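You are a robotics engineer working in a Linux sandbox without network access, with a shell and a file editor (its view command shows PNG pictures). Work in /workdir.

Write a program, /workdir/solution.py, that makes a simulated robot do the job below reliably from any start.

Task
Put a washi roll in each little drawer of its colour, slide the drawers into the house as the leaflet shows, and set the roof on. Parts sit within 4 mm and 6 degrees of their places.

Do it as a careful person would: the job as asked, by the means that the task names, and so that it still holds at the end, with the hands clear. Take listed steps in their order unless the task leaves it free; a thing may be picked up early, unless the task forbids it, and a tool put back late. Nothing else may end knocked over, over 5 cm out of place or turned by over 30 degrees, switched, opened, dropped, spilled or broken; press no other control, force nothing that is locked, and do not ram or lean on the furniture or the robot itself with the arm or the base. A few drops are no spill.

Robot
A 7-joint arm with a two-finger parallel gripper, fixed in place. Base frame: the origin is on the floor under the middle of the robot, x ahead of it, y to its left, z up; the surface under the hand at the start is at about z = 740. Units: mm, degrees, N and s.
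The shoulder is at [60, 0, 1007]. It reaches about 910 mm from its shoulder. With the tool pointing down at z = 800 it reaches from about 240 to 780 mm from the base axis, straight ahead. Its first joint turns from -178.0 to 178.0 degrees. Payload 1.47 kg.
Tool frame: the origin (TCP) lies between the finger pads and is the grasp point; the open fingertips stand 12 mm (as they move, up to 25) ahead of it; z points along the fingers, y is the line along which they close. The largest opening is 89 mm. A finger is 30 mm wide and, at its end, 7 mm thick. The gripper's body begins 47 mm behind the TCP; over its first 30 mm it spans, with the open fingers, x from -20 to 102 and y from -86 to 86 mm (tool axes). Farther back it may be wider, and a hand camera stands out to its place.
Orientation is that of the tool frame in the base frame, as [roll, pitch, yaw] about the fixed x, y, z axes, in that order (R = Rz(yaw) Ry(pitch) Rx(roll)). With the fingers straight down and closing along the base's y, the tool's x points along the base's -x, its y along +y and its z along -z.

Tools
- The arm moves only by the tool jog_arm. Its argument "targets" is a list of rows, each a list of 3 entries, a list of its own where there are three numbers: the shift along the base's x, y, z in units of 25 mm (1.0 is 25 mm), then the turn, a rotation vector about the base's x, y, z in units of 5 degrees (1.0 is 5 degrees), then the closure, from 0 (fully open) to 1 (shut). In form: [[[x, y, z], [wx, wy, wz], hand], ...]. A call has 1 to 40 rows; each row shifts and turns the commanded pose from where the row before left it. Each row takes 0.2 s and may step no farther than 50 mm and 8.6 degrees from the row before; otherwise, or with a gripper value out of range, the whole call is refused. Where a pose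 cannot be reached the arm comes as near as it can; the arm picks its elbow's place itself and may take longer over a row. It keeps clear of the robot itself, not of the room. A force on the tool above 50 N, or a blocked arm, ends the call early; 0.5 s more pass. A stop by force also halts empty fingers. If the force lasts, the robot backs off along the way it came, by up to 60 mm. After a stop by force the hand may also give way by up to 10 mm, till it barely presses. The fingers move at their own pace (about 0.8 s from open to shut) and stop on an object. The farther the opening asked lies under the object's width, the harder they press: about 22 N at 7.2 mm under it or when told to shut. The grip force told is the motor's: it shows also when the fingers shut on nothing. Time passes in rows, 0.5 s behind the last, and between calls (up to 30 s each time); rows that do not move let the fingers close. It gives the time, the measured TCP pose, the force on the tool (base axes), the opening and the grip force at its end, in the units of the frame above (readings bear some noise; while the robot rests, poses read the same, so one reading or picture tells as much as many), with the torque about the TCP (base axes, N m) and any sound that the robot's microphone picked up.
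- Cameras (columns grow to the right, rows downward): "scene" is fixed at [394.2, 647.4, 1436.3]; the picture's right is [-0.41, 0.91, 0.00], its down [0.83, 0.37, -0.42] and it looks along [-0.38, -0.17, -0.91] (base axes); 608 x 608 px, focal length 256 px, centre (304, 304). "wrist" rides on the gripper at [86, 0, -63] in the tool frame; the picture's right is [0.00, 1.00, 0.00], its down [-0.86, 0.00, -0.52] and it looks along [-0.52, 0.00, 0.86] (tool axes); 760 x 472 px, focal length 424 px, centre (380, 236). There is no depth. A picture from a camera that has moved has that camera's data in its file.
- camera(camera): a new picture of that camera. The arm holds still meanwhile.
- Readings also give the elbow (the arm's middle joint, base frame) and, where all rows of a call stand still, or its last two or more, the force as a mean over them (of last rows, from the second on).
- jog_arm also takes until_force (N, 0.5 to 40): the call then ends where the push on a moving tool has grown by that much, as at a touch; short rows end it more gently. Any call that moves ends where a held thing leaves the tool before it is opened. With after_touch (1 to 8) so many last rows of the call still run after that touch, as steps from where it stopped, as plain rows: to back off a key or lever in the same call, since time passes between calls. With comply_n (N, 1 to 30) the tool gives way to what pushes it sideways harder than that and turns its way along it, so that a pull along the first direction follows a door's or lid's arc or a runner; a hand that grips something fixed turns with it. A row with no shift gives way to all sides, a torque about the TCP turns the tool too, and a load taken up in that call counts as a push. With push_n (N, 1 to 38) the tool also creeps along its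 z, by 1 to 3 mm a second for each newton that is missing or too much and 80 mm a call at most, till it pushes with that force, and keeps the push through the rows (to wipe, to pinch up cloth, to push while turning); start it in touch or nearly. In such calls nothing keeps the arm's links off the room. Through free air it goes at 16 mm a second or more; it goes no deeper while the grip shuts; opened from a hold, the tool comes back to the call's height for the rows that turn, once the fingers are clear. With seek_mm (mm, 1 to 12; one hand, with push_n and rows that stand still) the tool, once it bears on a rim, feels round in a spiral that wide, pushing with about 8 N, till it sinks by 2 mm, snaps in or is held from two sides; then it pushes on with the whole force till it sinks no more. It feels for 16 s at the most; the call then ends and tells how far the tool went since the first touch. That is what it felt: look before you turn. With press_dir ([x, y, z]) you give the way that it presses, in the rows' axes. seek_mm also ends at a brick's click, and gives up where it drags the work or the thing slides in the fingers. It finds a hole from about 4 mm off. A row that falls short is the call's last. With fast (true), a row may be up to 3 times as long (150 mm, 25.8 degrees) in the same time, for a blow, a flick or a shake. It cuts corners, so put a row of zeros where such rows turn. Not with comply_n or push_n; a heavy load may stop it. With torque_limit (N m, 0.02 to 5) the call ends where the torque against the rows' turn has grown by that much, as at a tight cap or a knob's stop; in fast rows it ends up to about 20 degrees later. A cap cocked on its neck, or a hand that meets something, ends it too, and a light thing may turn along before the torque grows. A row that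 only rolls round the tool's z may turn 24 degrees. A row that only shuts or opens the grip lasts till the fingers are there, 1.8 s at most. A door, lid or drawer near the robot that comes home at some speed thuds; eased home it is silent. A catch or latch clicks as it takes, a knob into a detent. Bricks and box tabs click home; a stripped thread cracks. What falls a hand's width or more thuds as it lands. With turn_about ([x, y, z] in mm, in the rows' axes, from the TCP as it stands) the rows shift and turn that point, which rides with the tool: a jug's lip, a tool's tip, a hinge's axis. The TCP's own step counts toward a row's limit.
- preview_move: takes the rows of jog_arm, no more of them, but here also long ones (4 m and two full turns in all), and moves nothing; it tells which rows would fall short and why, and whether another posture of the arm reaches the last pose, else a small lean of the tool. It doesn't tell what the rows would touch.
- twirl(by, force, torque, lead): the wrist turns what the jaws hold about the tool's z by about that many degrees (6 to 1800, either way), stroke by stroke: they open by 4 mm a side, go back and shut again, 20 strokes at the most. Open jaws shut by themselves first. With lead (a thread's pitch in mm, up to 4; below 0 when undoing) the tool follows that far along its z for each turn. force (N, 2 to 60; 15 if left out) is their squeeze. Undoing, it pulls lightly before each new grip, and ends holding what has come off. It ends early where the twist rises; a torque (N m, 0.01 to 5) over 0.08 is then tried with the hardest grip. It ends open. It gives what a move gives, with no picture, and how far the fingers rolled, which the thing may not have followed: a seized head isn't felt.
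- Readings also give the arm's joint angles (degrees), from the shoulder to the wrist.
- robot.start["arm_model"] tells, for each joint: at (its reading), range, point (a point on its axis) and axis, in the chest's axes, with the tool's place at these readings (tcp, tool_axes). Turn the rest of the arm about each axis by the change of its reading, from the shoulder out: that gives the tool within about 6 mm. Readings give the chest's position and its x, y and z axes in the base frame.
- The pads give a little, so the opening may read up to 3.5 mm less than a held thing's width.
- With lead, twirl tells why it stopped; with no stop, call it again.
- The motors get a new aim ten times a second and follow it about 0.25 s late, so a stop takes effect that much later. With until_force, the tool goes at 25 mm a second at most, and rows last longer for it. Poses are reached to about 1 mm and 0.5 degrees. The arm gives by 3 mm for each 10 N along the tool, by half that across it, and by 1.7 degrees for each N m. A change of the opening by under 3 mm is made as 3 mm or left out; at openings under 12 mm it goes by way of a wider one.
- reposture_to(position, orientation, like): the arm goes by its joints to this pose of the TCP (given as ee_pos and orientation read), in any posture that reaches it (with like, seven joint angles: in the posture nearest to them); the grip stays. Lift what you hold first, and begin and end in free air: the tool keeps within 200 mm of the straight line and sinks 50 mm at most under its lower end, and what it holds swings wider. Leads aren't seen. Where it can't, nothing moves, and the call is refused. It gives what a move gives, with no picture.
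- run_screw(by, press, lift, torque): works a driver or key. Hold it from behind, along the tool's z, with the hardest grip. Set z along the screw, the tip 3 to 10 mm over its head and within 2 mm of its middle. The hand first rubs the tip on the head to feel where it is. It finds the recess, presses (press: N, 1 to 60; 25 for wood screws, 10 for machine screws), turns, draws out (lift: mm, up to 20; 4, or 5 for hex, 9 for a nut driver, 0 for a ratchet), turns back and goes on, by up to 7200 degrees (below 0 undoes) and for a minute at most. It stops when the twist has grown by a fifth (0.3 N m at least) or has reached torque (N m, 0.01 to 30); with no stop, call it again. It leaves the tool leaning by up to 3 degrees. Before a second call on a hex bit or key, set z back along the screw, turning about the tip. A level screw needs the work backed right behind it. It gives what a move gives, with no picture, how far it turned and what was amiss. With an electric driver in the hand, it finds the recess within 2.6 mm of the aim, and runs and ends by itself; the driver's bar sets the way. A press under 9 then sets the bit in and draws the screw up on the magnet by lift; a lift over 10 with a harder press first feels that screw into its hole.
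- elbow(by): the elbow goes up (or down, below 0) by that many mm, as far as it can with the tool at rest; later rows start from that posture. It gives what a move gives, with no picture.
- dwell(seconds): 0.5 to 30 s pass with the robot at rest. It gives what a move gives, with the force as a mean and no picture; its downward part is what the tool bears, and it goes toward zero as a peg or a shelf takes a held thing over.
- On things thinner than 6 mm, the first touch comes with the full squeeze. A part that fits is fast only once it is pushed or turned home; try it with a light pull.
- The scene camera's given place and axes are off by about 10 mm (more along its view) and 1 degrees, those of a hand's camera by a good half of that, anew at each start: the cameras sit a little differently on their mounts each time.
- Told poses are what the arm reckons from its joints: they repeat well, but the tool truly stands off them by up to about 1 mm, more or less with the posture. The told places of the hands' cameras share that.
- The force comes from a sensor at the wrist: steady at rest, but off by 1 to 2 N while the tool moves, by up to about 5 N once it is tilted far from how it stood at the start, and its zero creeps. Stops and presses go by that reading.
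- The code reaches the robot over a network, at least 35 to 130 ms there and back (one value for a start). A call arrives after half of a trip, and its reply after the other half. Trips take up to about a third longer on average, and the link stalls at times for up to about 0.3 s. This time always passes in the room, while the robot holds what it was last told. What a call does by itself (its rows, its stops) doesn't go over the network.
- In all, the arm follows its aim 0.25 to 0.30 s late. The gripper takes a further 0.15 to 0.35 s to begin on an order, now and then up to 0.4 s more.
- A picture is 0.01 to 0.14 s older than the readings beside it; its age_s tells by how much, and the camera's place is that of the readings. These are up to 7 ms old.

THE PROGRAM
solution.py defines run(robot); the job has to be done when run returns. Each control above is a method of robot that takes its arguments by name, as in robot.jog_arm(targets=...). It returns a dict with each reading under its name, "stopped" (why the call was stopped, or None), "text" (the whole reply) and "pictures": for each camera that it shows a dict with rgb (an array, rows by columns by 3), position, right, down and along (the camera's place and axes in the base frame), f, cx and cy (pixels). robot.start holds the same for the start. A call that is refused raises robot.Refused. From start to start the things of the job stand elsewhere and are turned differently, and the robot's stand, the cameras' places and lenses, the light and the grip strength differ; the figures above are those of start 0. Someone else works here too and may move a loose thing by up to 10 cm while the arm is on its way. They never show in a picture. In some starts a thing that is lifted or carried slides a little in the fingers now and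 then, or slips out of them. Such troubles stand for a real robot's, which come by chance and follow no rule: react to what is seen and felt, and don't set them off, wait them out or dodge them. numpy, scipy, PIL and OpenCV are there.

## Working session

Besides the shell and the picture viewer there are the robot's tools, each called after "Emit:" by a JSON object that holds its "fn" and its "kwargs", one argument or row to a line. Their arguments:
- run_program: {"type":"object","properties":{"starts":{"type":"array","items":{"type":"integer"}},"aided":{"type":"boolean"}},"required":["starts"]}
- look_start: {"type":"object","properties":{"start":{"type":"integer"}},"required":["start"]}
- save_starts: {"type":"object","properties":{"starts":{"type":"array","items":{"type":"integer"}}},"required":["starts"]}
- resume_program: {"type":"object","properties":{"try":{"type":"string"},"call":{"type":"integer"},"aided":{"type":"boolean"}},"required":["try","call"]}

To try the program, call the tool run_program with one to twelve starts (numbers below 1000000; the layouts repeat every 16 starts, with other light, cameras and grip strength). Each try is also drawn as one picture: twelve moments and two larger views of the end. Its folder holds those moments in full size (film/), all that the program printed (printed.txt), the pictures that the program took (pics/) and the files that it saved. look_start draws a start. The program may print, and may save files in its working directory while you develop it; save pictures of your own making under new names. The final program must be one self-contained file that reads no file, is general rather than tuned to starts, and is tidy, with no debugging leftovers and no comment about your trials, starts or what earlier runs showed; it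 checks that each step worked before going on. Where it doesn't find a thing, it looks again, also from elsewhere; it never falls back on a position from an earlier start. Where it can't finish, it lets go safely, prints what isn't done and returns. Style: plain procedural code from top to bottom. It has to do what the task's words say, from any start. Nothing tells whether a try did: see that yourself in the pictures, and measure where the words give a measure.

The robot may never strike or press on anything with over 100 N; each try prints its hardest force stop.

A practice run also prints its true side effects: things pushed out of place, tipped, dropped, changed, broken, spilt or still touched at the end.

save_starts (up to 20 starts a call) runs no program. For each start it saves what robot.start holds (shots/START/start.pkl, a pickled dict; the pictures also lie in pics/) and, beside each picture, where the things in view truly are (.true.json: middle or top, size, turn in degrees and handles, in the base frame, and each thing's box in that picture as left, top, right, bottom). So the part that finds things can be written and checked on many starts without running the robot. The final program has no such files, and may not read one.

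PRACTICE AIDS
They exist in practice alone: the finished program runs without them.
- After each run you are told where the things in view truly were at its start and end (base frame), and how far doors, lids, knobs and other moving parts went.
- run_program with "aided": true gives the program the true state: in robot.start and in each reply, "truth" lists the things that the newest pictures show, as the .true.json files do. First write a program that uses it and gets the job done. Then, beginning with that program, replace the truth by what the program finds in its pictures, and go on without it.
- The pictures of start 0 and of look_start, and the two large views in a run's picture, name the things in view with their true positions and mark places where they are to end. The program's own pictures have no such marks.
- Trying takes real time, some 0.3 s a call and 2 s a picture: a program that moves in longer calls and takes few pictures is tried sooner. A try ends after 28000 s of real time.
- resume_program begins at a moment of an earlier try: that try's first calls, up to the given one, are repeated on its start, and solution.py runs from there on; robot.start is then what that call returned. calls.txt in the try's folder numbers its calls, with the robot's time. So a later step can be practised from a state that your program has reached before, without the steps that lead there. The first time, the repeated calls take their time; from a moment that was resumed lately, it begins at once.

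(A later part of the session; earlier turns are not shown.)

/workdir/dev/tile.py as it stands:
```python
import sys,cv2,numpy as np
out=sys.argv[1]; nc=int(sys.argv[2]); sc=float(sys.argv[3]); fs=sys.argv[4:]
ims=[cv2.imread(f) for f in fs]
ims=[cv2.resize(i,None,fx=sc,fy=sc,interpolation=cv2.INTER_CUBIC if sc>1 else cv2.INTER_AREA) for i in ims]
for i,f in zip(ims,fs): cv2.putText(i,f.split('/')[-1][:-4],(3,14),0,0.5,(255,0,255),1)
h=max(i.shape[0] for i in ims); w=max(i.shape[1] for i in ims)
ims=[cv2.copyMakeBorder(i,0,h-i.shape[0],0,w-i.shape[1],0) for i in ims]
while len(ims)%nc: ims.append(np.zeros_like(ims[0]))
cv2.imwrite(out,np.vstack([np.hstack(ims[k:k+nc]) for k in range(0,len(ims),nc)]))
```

View /workdir/dev/t.png

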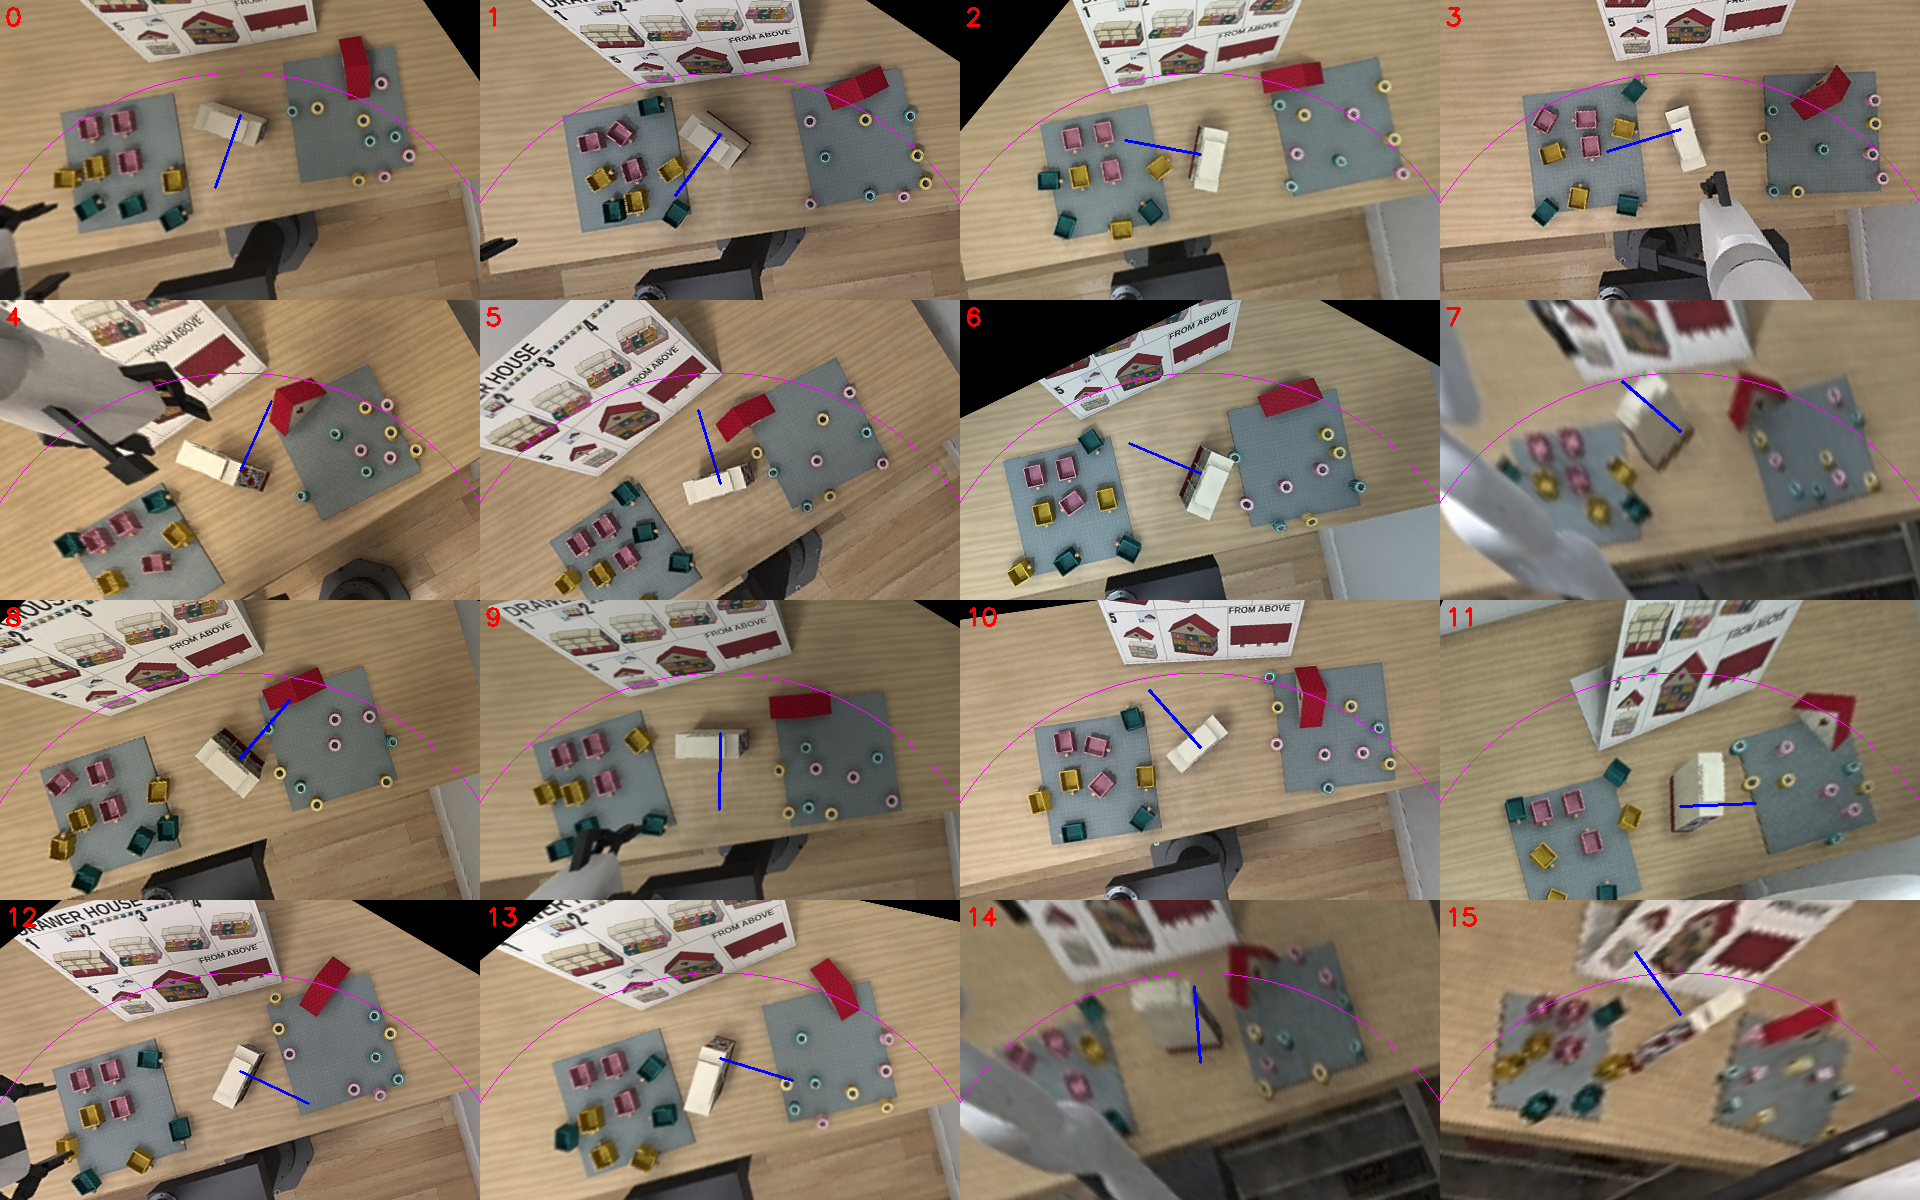

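```bash
cd /workdir && cat > dev/meas.py <<'E'
import numpy as np,cv2,json,glob,pickle
from scipy.spatial.transform import Rotation as Rot
from scipy.optimize import least_squares
from scipy.ndimage import map_coordinates
def load(f):
    j=json.load(open(f[:-4]+'.json')); im=cv2.imread(f)
    R=np.array([j['right'],j['down'],j['along']]).T
    return dict(name=f,bgr=im,img=cv2.GaussianBlur(im.astype(np.float32),(0,0),0.7),p=np.array(j['position']),R=Rot.from_matrix(R).as_matrix(),f=j['f'],c=np.array([j['cx'],j['cy']]))
def cam(v,he): return v['p']+v['R']@he[:3], v['R']@Rot.from_rotvec(he[3:6],degrees=True).as_matrix()
def proj(v,he,P):
    p,R=cam(v,he); q=(P-p)@R; xy=q[:,:2]/q[:,2:]
    if len(he)>6: xy=xy*(1+he[6]*0.01)*(1+he[7]*0.01*(xy**2).sum(1,keepdims=True))
    return v['c']-0.5+v['f']*xy
def hidden(P,eye,boxes):
    h=np.zeros(len(P),bool); d=eye-P; d=np.where(abs(d)<1e-9,1e-9,d)
    for lo,hi in boxes:
        a=(np.array(lo)+0.15-P)/d; b=(np.array(hi)-0.15-P)/d
        t0=np.minimum(a,b).max(1); t1=np.maximum(a,b).min(1)
        h|=(t1>np.maximum(t0,0))&(t0<1)
    return h
def peaks(v,uv,n,rng):
    s=np.arange(-rng-1,rng+1.01,0.5); t=np.stack([-n[:,1],n[:,0]],1); pr=0
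    for k in (-2,-1,0,1,2):
        q=(uv[:,None]+s[None,:,None]*n[:,None]+k*t[:,None]).astype(np.float32)
        pr=pr+cv2.remap(v['img'],q[...,0],q[...,1],cv2.INTER_LINEAR)/5
    g=np.linalg.norm(pr[:,2:]-pr[:,:-2],axis=2); s=s[1:-1]
    pk=(g[:,1:-1]>=g[:,2:])&(g[:,1:-1]>g[:,:-2])&(g[:,1:-1]>5)
    sc=np.where(pk,np.sqrt(g[:,1:-1])*np.exp(-0.5*(s[1:-1]/(0.6*rng))**2),0); i=sc.argmax(1)+1; r=np.arange(len(uv))
    a,b,c=g[r,i-1],g[r,i],g[r,i+1]
    return s[i]+0.25*(a-c)/np.minimum(a-2*b+c,-1e-6), sc.max(1)>0
def fit(views,model,x0,free,ranges,out=None,pri=None):
    # model(x)->list of objects (P,T,boxes,R,t); x['he0'..]
    x=dict(x0); he=lambda x:np.array([x['he%d'%i] for i in range(8)])
    for rng in ranges:
        obs=[]
        for v in views:
            eye=cam(v,he(x))[0]
            fing=cv2.dilate((v['bgr'].max(2)<60).astype(np.uint8),np.ones((7,7)))>0; fing[:340]=False; fing[:,215:545]=False
            for k,(P,T,B,R,t) in enumerate(model(x)):
                W=P@R.T+t; uv=proj(v,he(x),W); d=proj(v,he(x),W+0.1*T@R.T)-uv; L=np.linalg.norm(d,axis=1); d/=L[:,None]+1e-9; n=np.stack([-d[:,1],d[:,0]],1)
                ok=~hidden(P,(eye-t)@R,B)&(uv>6).all(1)&(uv<[753,465]).all(1)&((W-eye)@v['R'][:,2]>30)
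                ii=np.where(ok)[0]; ii=ii[~fing[uv[ii,1].astype(int),uv[ii,0].astype(int)]]
                if len(ii)<5: continue
                s,good=peaks(v,uv[ii],n[ii],rng); ii=ii[good]
                obs.append((v,k,ii,n[ii],uv[ii]+n[ii]*s[good,None]))
        def res(z):
            y=dict(x); y.update(zip(free,z)); M=model(y); h=he(y)
            r=[((proj(v,h,M[k][0][ii]@M[k][3].T+M[k][4])-q)*n).sum(1) for v,k,ii,n,q in obs]
            return np.concatenate(r+[0.02*(z-np.array([x0[k] for k in free]))])
        o=least_squares(res,[x[k] for k in free],loss='cauchy',f_scale=max(0.5,rng/5),max_nfev=15)
        x.update(zip(free,o.x)); print(rng,len(o.fun),'med',np.median(abs(o.fun)).round(3))
    print({k:round(float(x[k]),2) for k in free})
    if out:
        T=[]
        for v in views:
            im=cv2.resize(v['bgr'],None,fx=2,fy=2,interpolation=cv2.INTER_CUBIC); M=model(x); al=[]
            for w,k,ii,n,q in obs:
                if w is v:
                    uv=proj(v,he(x),M[k][0][ii]@M[k][3].T+M[k][4]); e=((uv-q)*n).sum(1); al.append(uv)
                    for a,b in zip(uv,e): cv2.circle(im,tuple(np.round((a*2+.5)*8).astype(int)),8,(0,255,0) if abs(b)<0.8 else (255,0,255),-1,cv2.LINE_AA,3)
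            cv2.imwrite(out+'_'+v['name'].split('/')[-1],im)
    return x
def segs(S):
    P=[];T=[]
    for a,b,n in S:
        a=np.array(a,float);b=np.array(b,float); u=((np.arange(n)+1)/(n+1))[:,None]
        P.append(a+(b-a)*u); T.append(np.tile((b-a)/np.linalg.norm(b-a),(n,1)))
    return np.vstack(P),np.vstack(T)
def rect(x0,x1,y0,y1,z,n=12,m=8): return [((x0,y0,z),(x1,y0,z),n),((x0,y1,z),(x1,y1,z),n),((x0,y0,z),(x0,y1,z),m),((x1,y0,z),(x1,y1,z),m)]
def Rz(a): return Rot.from_euler('z',a,degrees=True).as_matrix()
def house(x):
    g=lambda k:x['h'+k]
    W,D,H,B=g('W')/2,g('D')/2,g('H'),g('B'); bw,bd=g('bW')/2,g('bD')/2
    S=rect(-W,W,-D,D,H,30,10)+rect(-bw,bw,-bd,bd,0,30,10)+rect(-bw,bw,-bd,bd,B,30,10)[1:]
    S+=[((sx*W,sy*D,B),(sx*W,sy*D,H),14) for sx in(-1,1) for sy in(-1,1)]+[((sx*bw,sy*bd,0),(sx*bw,sy*bd,B),3) for sx in(-1,1) for sy in(-1,1)]
    for c in range(3):
        for r in range(3):
            x0=(c-1)*g('px')-g('cw')/2; x1=x0+g('cw'); z0=B+r*g('pz'); z1=z0+g('ch')
            S+=[((x0,-D,z0),(x0,-D,z1),5),((x1,-D,z0),(x1,-D,z1),5),((x0,-D,z1),(x1,-D,z1),8)]
            if r: S+=[((x0,-D,z0),(x1,-D,z0),8)]
    S+=rect(-g('sW')/2,g('sW')/2,-g('sD')/2+g('sy'),g('sD')/2+g('sy'),g('sH'),20,8)
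    P,T=segs(S)
    return (P,T,[((-W,-D,B),(W,D,H)),((-bw,-bd,0),(bw,bd,B)),((-g('sW')/2,-g('sD')/2,H),(g('sW')/2,g('sD')/2,g('sH')))],Rz(g('yaw')),np.array([g('x'),g('y'),g('z')]))
HOUSE=dict(hW=136,hD=52,hH=90,hB=12,hbW=138,hbD=53,hpx=44.7,hcw=43,hpz=26,hch=24,hsW=84,hsD=44,hsH=98,hsy=0,hz=740)
HE={'he%d'%i:0. for i in range(8)}
E
cat > dev/m1.py <<'E'
from meas import *
for i in (0,3,9):
    s=pickle.load(open(f'../shots/{i}/start.pkl','rb')); p=s['pictures']['wrist']; R=Rot.from_euler('xyz',s['orientation'],degrees=True).as_matrix()
    print((p['position']-s['ee_pos'])@R, p['along']@R)
V=[load(f'../runs/004_start1/pics/{k:03d}_wrist.png') for k in (2,4,6,9,11,13,16,18,20)]
x=dict(HOUSE,**HE,hx=147,hy=558,hyaw=-45)
x=fit(V,lambda x:[house(x)],x,['he%d'%i for i in range(6)],[24,16,12,8])
x=fit(V,lambda x:[house(x)],x,['he%d'%i for i in range(6)]+[k for k in x if k[0]=='h' and k[:2]!='he'],[8,6,4,3,2],out='o')
x=fit(V,lambda x:[house(x)],x,list(x),[3,2])
pickle.dump(x,open('x1.pkl','wb'))
E
cd dev && time python3 m1.py && python3 tile.py t.png 2 0.6 o_004_wrist.png o_009_wrist.png o_013_wrist.png o_016_wrist.png
```

```text
[ 86.19934511  -0.45044685 -62.4       ] [-5.17600259e-01  3.03382876e-04  8.55500000e-01]
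[ 8.66000000e+01 -2.95139879e-15 -6.25000000e+01] [-5.167e-01  2.000e-04  8.562e-01]
[ 8.62098679e+01 -5.97918637e-02 -6.27496223e+01] [-0.51689627  0.00119372  0.85609837]
24 2672 med 2.503
16 2775 med 1.072
12 2776 med 1.019
8 2773 med 0.946
{'he0': -1.38, 'he1': -6.18, 'he2': 4.15, 'he3': 0.95, 'he4': 0.84, 'he5': 0.09}
8 2792 med 0.288
6 2721 med 0.25
4 2792 med 0.232
3 2752 med 0.23
2 2774 med 0.225
{'he0': -0.37, 'he1': -8.08, 'he2': 4.32, 'he3': 0.58, 'he4': 0.6, 'he5': 0.29, 'hW': 137.5, 'hD': 52.43, 'hH': 89.69, 'hB': 11.99, 'hbW': 137.46, 'hbD': 52.11, 'hpx': 45.28, 'hcw': 43.21, 'hpz': 25.27, 'hch': 25.25, 'hsW': 83.77, 'hsD': 43.2, 'hsH': 97.75, 'hsy': 0.03, 'hz': 739.44, 'hx': 146.78, 'hy': 558.23, 'hyaw': -45.29}
3 2783 med 0.225
2 2747 med 0.221
{'hW': 137.36, 'hD': 52.34, 'hH': 89.58, 'hB': 11.87, 'hbW': 137.27, 'hbD': 52.09, 'hpx': 45.23, 'hcw': 43.16, 'hpz': 25.27, 'hch': 25.25, 'hsW': 83.67, 'hsD': 43.13, 'hsH': 97.63, 'hsy': 0.02, 'hz': 739.51, 'he0': -0.34, 'he1': -8.01, 'he2': 4.11, 'he3': 0.6, 'he4': 0.59, 'he5': 0.3, 'he6': 0.3, 'he7': -0.35, 'hx': 146.79, 'hy': 558.23, 'hyaw': -45.3}
real	0m4.042s
user	0m5.804s
sys	0m0.217s
```

View /workdir/dev/t.png

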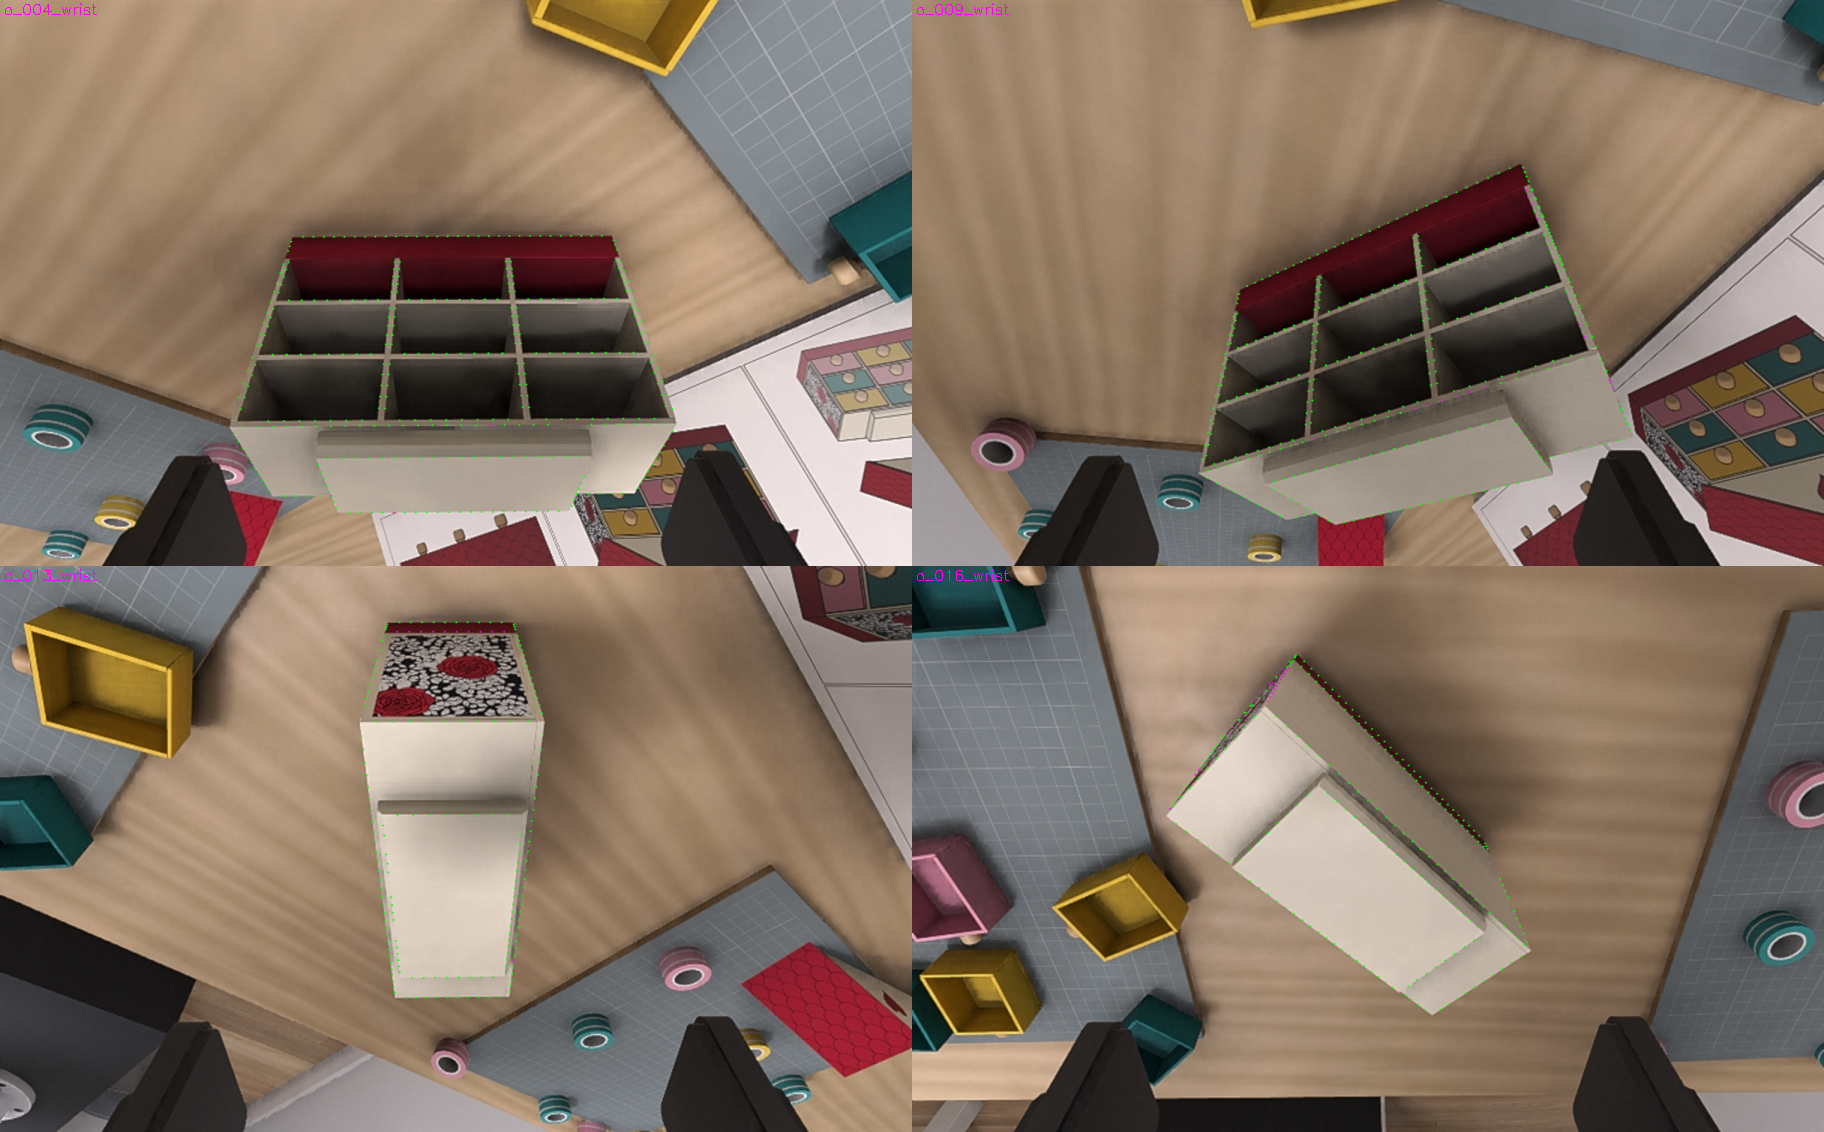

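```bash
cd /workdir/dev && cat > m2.py <<'E'
from meas import *
L=lambda ks:[load(f'../runs/004_start1/pics/{k:03d}_wrist.png') for k in ks]
x=pickle.load(open('x1.pkl','rb')); x.update(he6=0,he7=0,hpz=25.9,hch=23.9)
x=fit(L((2,4,6,9,11,13,16,18,20)),lambda x:[house(x)],x,[k for k in x if k not in('he6','he7')],[1.5,1.5])
fit(L((4,6,9,26,29)),lambda x:[house(x)],x,['hpz','hch','hpx','hcw','hB','hH','hW'],[1.5,1.5])
he={k:x[k] for k in HE}; pickle.dump(he,open('he1.pkl','wb'))
def circ(c,r,ax,n=24):
    a=np.arange(n)*2*np.pi/n; e=np.eye(3); u,w=e[(ax+1)%3],e[(ax+2)%3]
    return np.array(c)+r*(np.cos(a)[:,None]*u+np.sin(a)[:,None]*w), -np.sin(a)[:,None]*u+np.cos(a)[:,None]*w
def tray(x,i):
    W,Ln,H,t,tf,fl=x['W']/2,x['L']/2,x['H'],x['t'],x['tf'],x['fl']
    S=rect(-W,W,-Ln,Ln,H,12,14)+rect(-W+t,W-t,-Ln+tf,Ln-t,H,12,14)+rect(-W,W,-Ln,Ln,0,12,14)+rect(-W+t,W-t,-Ln+tf,Ln-t,fl,6,6)+[((a*W,b*Ln,0),(a*W,b*Ln,H),5) for a in(-1,1) for b in(-1,1)]
    P,T=segs(S); c,ct=circ((0,-Ln-x['kl'],x['kz']),x['kr'],1); c2,ct2=circ((0,-Ln-x['k2'],x['kz']),x['kr2'],1)
    B=[((-W,-Ln,0),(-W+t,Ln,H)),((W-t,-Ln,0),(W,Ln,H)),((-W,-Ln,0),(W,-Ln+tf,H)),((-W,Ln-t,0),(W,Ln,H)),((-W,-Ln,0),(W,Ln,fl)),((-4,-Ln-x['kl'],x['kz']-4),(4,-Ln-x['k2'],x['kz']+4))]
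    return np.vstack([P,c,c2]),np.vstack([T,ct,ct2]),B,Rz(x['yaw%d'%i]),np.array([x['x%d'%i],x['y%d'%i],x['z']])
y=dict(he,W=42,L=50,H=22,t=2,tf=2,fl=2,kl=11,kz=11,kr=5.5,k2=4,kr2=6,z=745.6)
TT=[(-79,504,9),(-85,427,1),(3,383,-42),(-7,582,-66),(-92,601,43)]
for i,(a,b,c) in enumerate(TT): y.update({'x%d'%i:a-5.5*np.sin(np.radians(c)),'y%d'%i:b+5.5*np.cos(np.radians(c)),'yaw%d'%i:c})
V=L((24,26,29,31,34)); m=lambda x:[tray(x,i) for i in range(5)]
ps=[k for k in y if k[-1].isdigit() and k[0] in 'xy']
y=fit(V,m,y,ps,[5,3])
y=fit(V,m,y,[k for k in y if k[:2]!='he'],[4,3,2,2],out='o')
E
python3 m2.py; python3 tile.py t.png 2 0.6 o_024_wrist.png o_029_wrist.png o_031_wrist.png o_034_wrist.png
```

```text
1.5 2606 med 0.224
1.5 2764 med 0.22
{'hW': 137.47, 'hD': 52.43, 'hH': 89.68, 'hB': 11.97, 'hbW': 137.46, 'hbD': 52.11, 'hpx': 45.28, 'hcw': 43.2, 'hpz': 25.27, 'hch': 25.26, 'hsW': 83.77, 'hsD': 43.2, 'hsH': 97.74, 'hsy': 0.03, 'hz': 739.44, 'he0': -0.35, 'he1': -8.09, 'he2': 4.34, 'he3': 0.58, 'he4': 0.59, 'he5': 0.3, 'hx': 146.78, 'hy': 558.23, 'hyaw': -45.3}
1.5 1314 med 0.253
1.5 1315 med 0.255
{'hpz': 25.23, 'hch': 25.23, 'hpx': 45.29, 'hcw': 43.21, 'hB': 12.05, 'hH': 89.69, 'hW': 137.49}
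5 2087 med 0.508
3 2039 med 0.448
{'x0': -80.36, 'y0': 509.62, 'yaw0': 9.01, 'x1': -85.15, 'y1': 432.66, 'yaw1': 0.78, 'x2': 6.61, 'y2': 386.9, 'yaw2': -41.74, 'x3': -2.97, 'y3': 584.63, 'yaw3': -65.59, 'x4': -96.49, 'y4': 604.18, 'yaw4': 43.26}
4 2080 med 0.385
3 2031 med 0.379
2 1985 med 0.359
2 1989 med 0.355
{'W': 41.85, 'L': 49.9, 'H': 21.79, 't': 1.93, 'tf': 2.04, 'fl': 1.95, 'kl': 10.47, 'kz': 11.01, 'kr': 4.91, 'k2': 4.0, 'kr2': 5.38, 'z': 745.62, 'x0': -80.32, 'y0': 509.55, 'yaw0': 9.09, 'x1': -85.16, 'y1': 432.48, 'yaw1': 0.89, 'x2': 6.68, 'y2': 386.84, 'yaw2': -41.79, 'x3': -3.02, 'y3': 584.6, 'yaw3': -65.56, 'x4': -96.68, 'y4': 604.15, 'yaw4': 43.47}
```

View /workdir/dev/t.png

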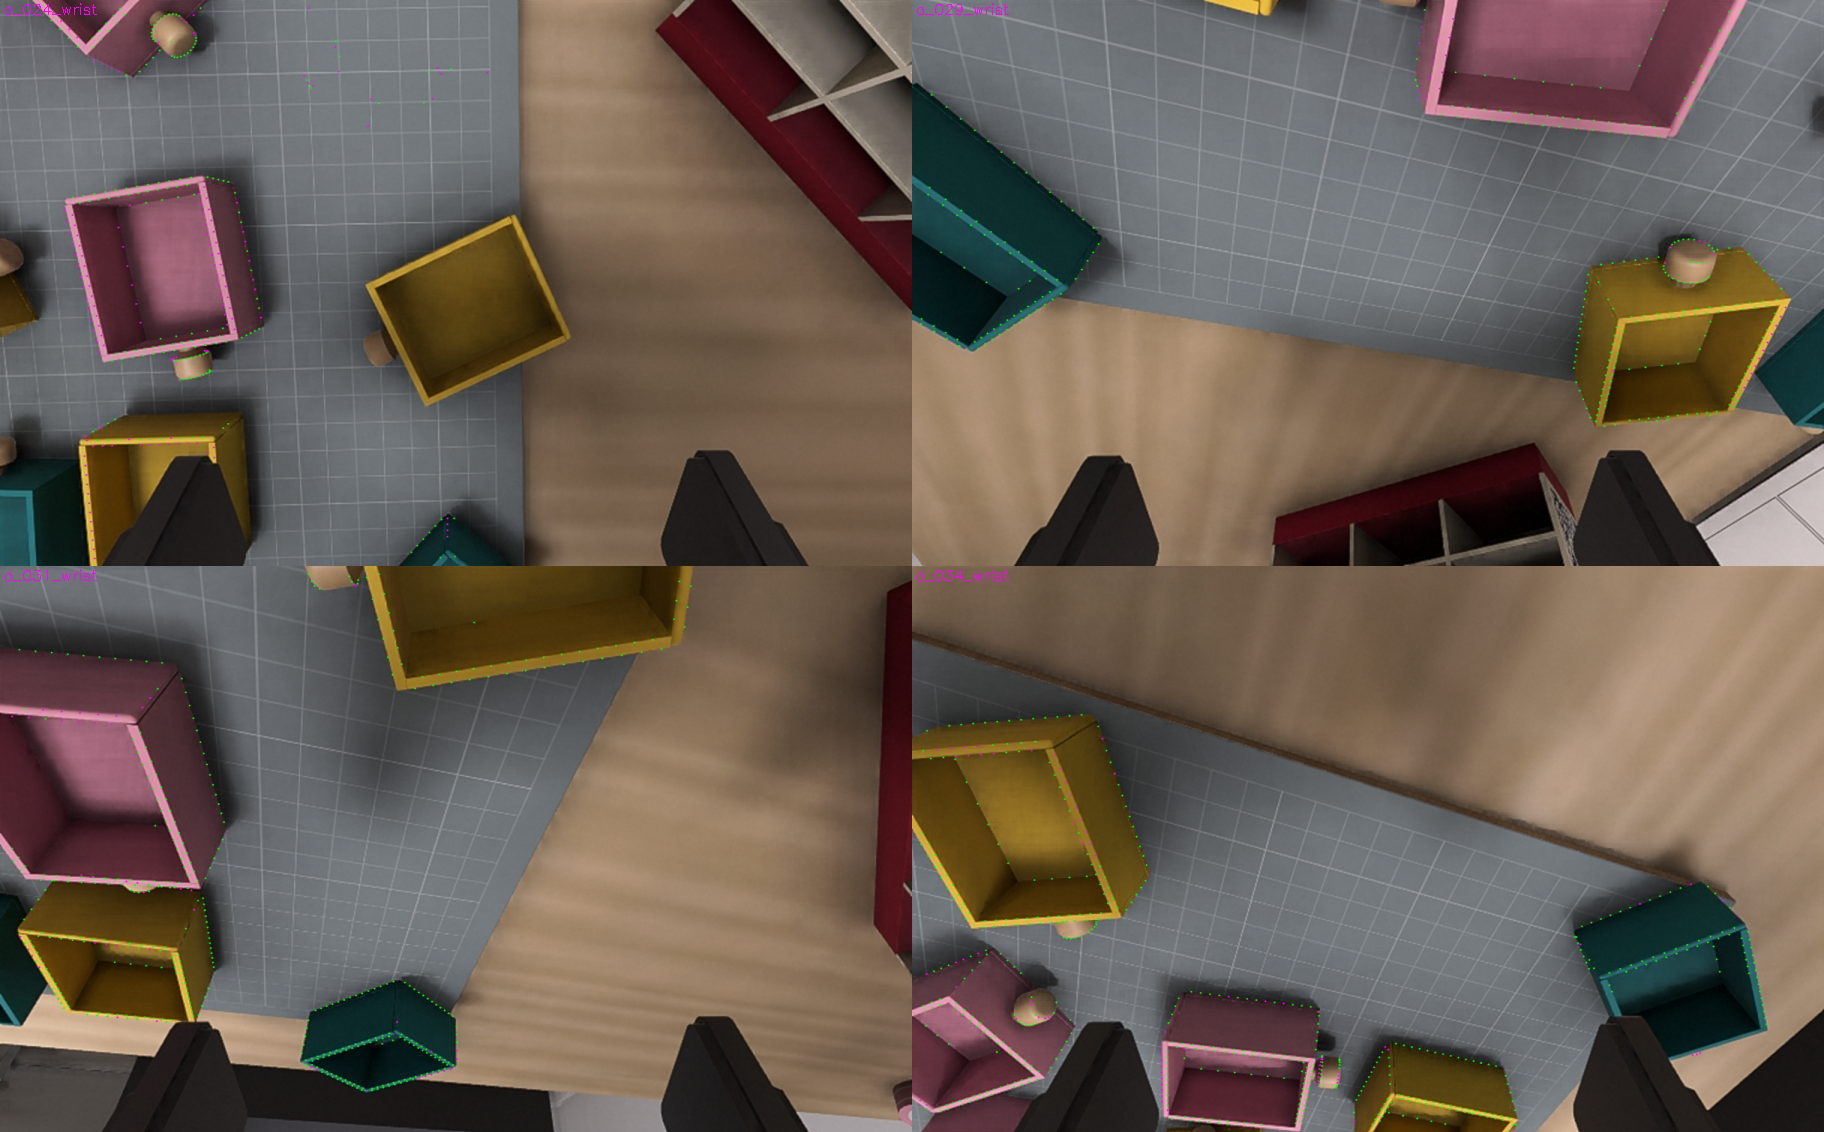

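```bash
cd /workdir/dev && cat > m3.py <<'E'
from meas import *
L=lambda ks:[load(f'../runs/004_start1/pics/{k:03d}_wrist.png') for k in ks]
x=pickle.load(open('x1.pkl','rb')); he=pickle.load(open('he1.pkl','rb')); h=np.array([he['he%d'%i] for i in range(8)])
def rectify(v,o,e1,e2,r1,r2,s=6):
    U,V=np.meshgrid(np.arange(r1[0],r1[1],1/s),np.arange(r2[1],r2[0],-1/s))
    P=o+U.reshape(-1,1)*e1+V.reshape(-1,1)*e2; uv=proj(v,h,P).astype(np.float32).reshape(*U.shape,2)
    return cv2.remap(v['bgr'],uv[...,0],uv[...,1],cv2.INTER_CUBIC)
R=Rz(-45.3); o=np.array([146.78,558.23,739.44])-26.2*R[:,1]
ims=[]
for v in L((6,4)):
    im=rectify(v,o,R[:,0],R[:,2],(-75,75),(-5,105)); ims.append(im)
    pr=im[:,400:500].mean((1,2)); g=np.gradient(pr); z=105-np.arange(len(pr))/6
    print([(round(z[i],1),round(g[i],1)) for i in range(1,len(g)-1) if abs(g[i])>1.2 and abs(g[i])>=max(abs(g[i-1]),abs(g[i+1]))])
    pr=im[150:200].mean((0,2)); g=np.gradient(pr); z=-75+np.arange(len(pr))/6
    print([(round(z[i],1),round(g[i],1)) for i in range(1,len(g)-1) if abs(g[i])>2 and abs(g[i])>=max(abs(g[i-1]),abs(g[i+1]))])
v=L((13,))[0]; ims.append(cv2.resize(v['bgr'][100:237,280:467],(900,660),interpolation=cv2.INTER_CUBIC))
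v=L((65,))[0]; ims.append(cv2.resize(np.clip(v['bgr'][320:472,130:337]*2.0,0,255).astype(np.uint8),(900,660),interpolation=cv2.INTER_CUBIC))
cv2.imwrite('t.png',cv2.resize(np.vstack([np.hstack(ims[:2]),np.hstack(ims[2:])]),None,fx=.8,fy=.8))
E
python3 m3.py | sed 's/np.float64//g'
```

```text
[((104.2), (-1.8)), ((103.7), (-1.5)), ((98.7), (-13.4)), ((96.5), (1.3)), ((96.0), (-1.6)), ((95.3), (-7.2)), ((93.2), (-1.4)), ((92.3), (-1.8)), ((91.7), (-1.2)), ((90.7), (-6.2)), ((89.7), (19.6)), ((89.2), (-4.0)), ((88.2), (4.1)), ((87.7), (-31.7)), ((86.8), (2.2)), ((66.2), (1.6)), ((64.3), (22.5)), ((63.8), (-5.3)), ((63.2), (2.1)), ((62.3), (-23.7)), ((61.3), (1.3)), ((43.2), (1.3)), ((42.7), (1.4)), ((42.2), (1.4)), ((41.7), (2.4)), ((40.0), (2.0)), ((39.2), (12.4)), ((38.5), (-2.5)), ((37.8), (7.1)), ((37.2), (-24.9)), ((14.0), (5.4)), ((13.3), (-3.4)), ((0.0), (9.0)), ((-0.7), (-1.9)), ((-1.2), (1.5)), ((-2.5), (1.4))]
[((-69.2), (11.8)), ((-68.5), (-2.4)), ((-67.8), (2.1)), ((-67.2), (-22.3)), ((-23.8), (24.9)), ((-23.2), (-2.2)), ((-22.3), (3.6)), ((-21.8), (-21.1)), ((-18.7), (-2.4)), ((21.5), (22.0)), ((22.2), (-2.4)), ((23.0), (4.6)), ((23.5), (-27.0)), ((24.3), (2.4)), ((66.8), (18.0)), ((68.8), (-2.2))]
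[((99.8), (-16.6)), ((99.2), (1.3)), ((96.2), (-6.5)), ((93.8), (-2.2)), ((91.5), (-5.6)), ((89.8), (16.6)), ((89.3), (-6.5)), ((88.3), (7.1)), ((87.7), (-29.7)), ((86.8), (2.8)), ((67.3), (2.5)), ((66.2), (2.6)), ((65.7), (-2.4)), ((64.7), (20.8)), ((64.0), (-5.0)), ((63.3), (6.4)), ((62.5), (-28.9)), ((61.5), (3.5)), ((55.5), (1.6)), ((55.0), (1.9)), ((54.5), (1.6)), ((41.7), (-1.5)), ((41.0), (1.6)), ((40.5), (-3.1)), ((39.3), (19.0)), ((38.5), (-5.0)), ((38.2), (6.9)), ((37.2), (-27.9)), ((36.0), (1.7)), ((1.8), (-1.2)), ((0.3), (11.4)), ((-0.7), (-3.8))]
[((-74.7), (-3.1)), ((-72.5), (-2.4)), ((-71.5), (-2.3)), ((-68.8), (-3.9)), ((-67.5), (2.8)), ((-66.8), (-26.7)), ((-24.5), (-2.4)), ((-23.7), (28.4)), ((-23.0), (-3.1)), ((-22.3), (3.7)), ((-21.7), (-23.9)), ((-19.8), (-2.9)), ((-19.2), (-3.1)), ((19.2), (3.2)), ((19.7), (3.9)), ((21.7), (21.1)), ((22.3), (-2.8)), ((23.0), (4.0)), ((23.7), (-28.5)), ((24.5), (2.4)), ((67.0), (22.3)), ((67.7), (-2.7)), ((68.8), (-2.2))]
```

View /workdir/dev/t.png

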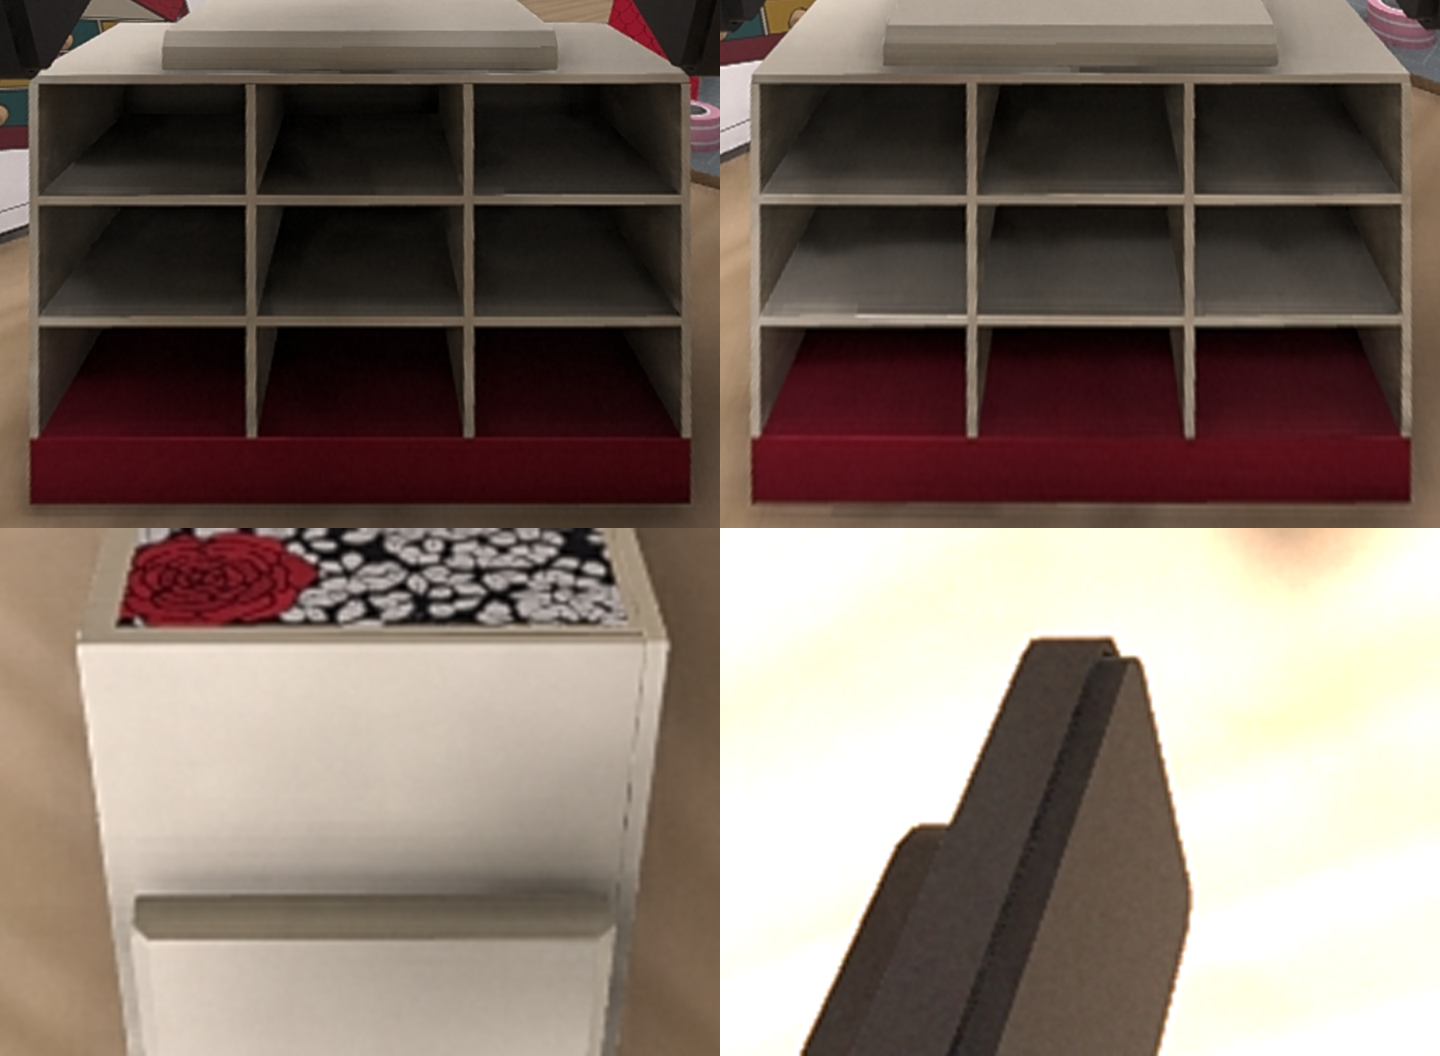

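```bash
cd /workdir && cat > dev/base.py <<'E'
import numpy as np, cv2, time, pickle, os, sys
from scipy.spatial.transform import Rotation as Rot
FLIP=np.diag([1.,-1,-1])
def pose_of(r):
    return np.array(r['ee_pos'],float), Rot.from_euler('xyz', r['orientation'], degrees=True).as_matrix()
def Rz(a): return Rot.from_euler('z',a,degrees=True).as_matrix()
def down(yaw, tilt=0.0):
    return Rz(yaw)@FLIP@Rot.from_euler('y',tilt,degrees=True).as_matrix()
def wrap(a): return (a+180)%360-180
def az(p): return np.degrees(np.arctan2(p[1],p[0]-60))
def split(R):
    q=Rot.from_matrix(R@FLIP).as_quat(); yaw=np.degrees(2*np.arctan2(q[2],q[3]))
    return yaw,Rot.from_matrix(FLIP@Rz(-yaw)@R).as_rotvec(degrees=True)
class Arm:
    def __init__(s,robot):
        s.r=robot; s.last=robot.start; s.p,s.R=pose_of(robot.start); s.g=0.0
    def move(s,p,R=None,g=None,step=40,side=0,hold=0,quiet=False,**kw):
        p=np.array(p,float); R=s.R if R is None else R
        if g is not None: s.g=g
        y0,a0=split(s.R); y1,a1=split(R); j=s.last['joint angles']
        r0=wrap(az(s.p)-y0); r0+=360*round((j[6]-r0)/360); r1=wrap(az(p)-y1)
        if abs(r1)>165: r1+=360*round(((side*180 or r0)-r1)/360) if (side or abs(r0)>90) else 0
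        y0=az(s.p)-r0; y1=az(s.p)+wrap(az(p)-az(s.p))-r1
        n=int(max(1,np.ceil(np.linalg.norm(p-s.p)/step),np.ceil((abs(y1-y0)+np.linalg.norm(a1-a0))/8)))
        rows=[]; Q=s.R
        for k in range(1,n+1):
            u=k/n; N=Rz(y0+(y1-y0)*u)@FLIP@Rot.from_rotvec(a0+(a1-a0)*u,degrees=True).as_matrix()
            rows.append([list((p-s.p)/n/25),list(Rot.from_matrix(N@Q.T).as_rotvec(degrees=True)/5),s.g]); Q=N
        rows+=[[[0,0,0],[0,0,0],s.g]]*hold
        for i in range(0,len(rows),40):
            s.last=s.r.jog_arm(targets=rows[i:i+40],**kw)
        s.p,s.R=p,R
        q,Q=pose_of(s.last); e=Rot.from_matrix(Q@R.T).as_rotvec(degrees=True)
        if np.linalg.norm(q-p)>5 or np.linalg.norm(e)>3 or s.last['stopped']: s.p,s.R=q,Q; print('  SHORT',s.last['stopped'],[l for l in s.last['text'].split('\n')[10:] if 'chest' not in l])
        if not quiet: print('move',np.round(p,1),'err',np.round(q-p,1),np.round(e,1),s.last['joint angles'],'F',s.last['force'],'t',s.last['clock'])
        return s.last
    def look_at(s,target,yaw,dist,tilt=0):
        R=down(yaw,tilt)
        along=R@np.array([-0.5176,0,0.8555])
        cam=np.array(target,float)-along*dist
        return s.move(cam-R@np.array([86,0,-63]),R)
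E
cat dev/base.py > solution.py; cat >> solution.py <<'E'

def run(robot):
    a=Arm(robot); t0=time.time()
    def shot(t,yaw,d,tilt=0):
        a.look_at(t,yaw,d,tilt); robot.camera(camera='wrist')
    H=np.array([133,562,800.]); f=Rz(-98)[:,0]; e=Rz(-8)[:,0]
    shot(H,-125,240,-10); shot(H,-170,220); shot(H,130,220,10); shot(H,60,220,0)
    Q=np.array([330,620,765.])
    shot(Q,80,230,-5); shot(Q,130,220,0); shot(Q,170,220,0); shot(Q,-130,220,0);
    a.move([200,480,1000],down(170)); 
    # hand outline
    a.move([250,420,1150],down(150)); robot.camera(camera='scene')
    a.move([250,420,1150],down(150,-60)); robot.camera(camera='scene')
    a.move([250,420,1150],down(60),g=0.5); robot.camera(camera='scene')
    a.move([250,420,1150],down(-30)); robot.camera(camera='scene')
    a.move([150,480,900],down(-60),g=0)
    print('dead zone')
    P=H+f*75
    a.move(P+[0,0,50],down(-98),side=1); a.move(P,side=1)
    a.move(P+e*45); a.move(P-e*45); a.move(P,down(-98,-15)); a.move(P,down(-110,0));a.move(P,down(-120,0)); a.move(P,down(-98))
    print('accuracy')
    for k in range(3):
        r=robot.dwell(seconds=0.5); print(r['ee_pos'],r['orientation'])
    for d in ([0.3,0,0],[0.3,0,0],[0,0.3,0],[0,0.3,0],[0,0,0.3],[0,0,0.3],[0,0,-0.3],[-1,0,0],[0,-1,0],[0,0,-1],[0,10,0],[0,-10,0],[0,0,0],[0,0,0]):
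        a.move(a.p+d)
    a.move(a.p+[0,10,0],step=1);a.move(a.p-[0,10,0],step=1)
    for g in (0,0.25,0.5,0.66,1.0):
        a.move([P[0],P[1],772],g=g,hold=4,quiet=True); robot.camera(camera='wrist')
        r=robot.jog_arm(targets=[[[0,0,-0.04],[0,0,0],g]]*25,until_force=2)
        print('touch',g,r['opening'],r['ee_pos'],r['force'],r['orientation'])
        a.p=np.array(r['ee_pos'])
    print('push house on the plinth')
    a.move(np.r_[(H+f*50)[:2],770])
    for k in range(7):
        a.move(a.p-f*2,hold=3); print(a.last.get('mean force'))
    r=robot.camera(camera='wrist'); print(r['truth'][0])
    a.move(a.p+f*20); a.move(a.p+[0,0,100]); print('real',time.time()-t0, a.last.keys())
E
```

```text
(no output)
```

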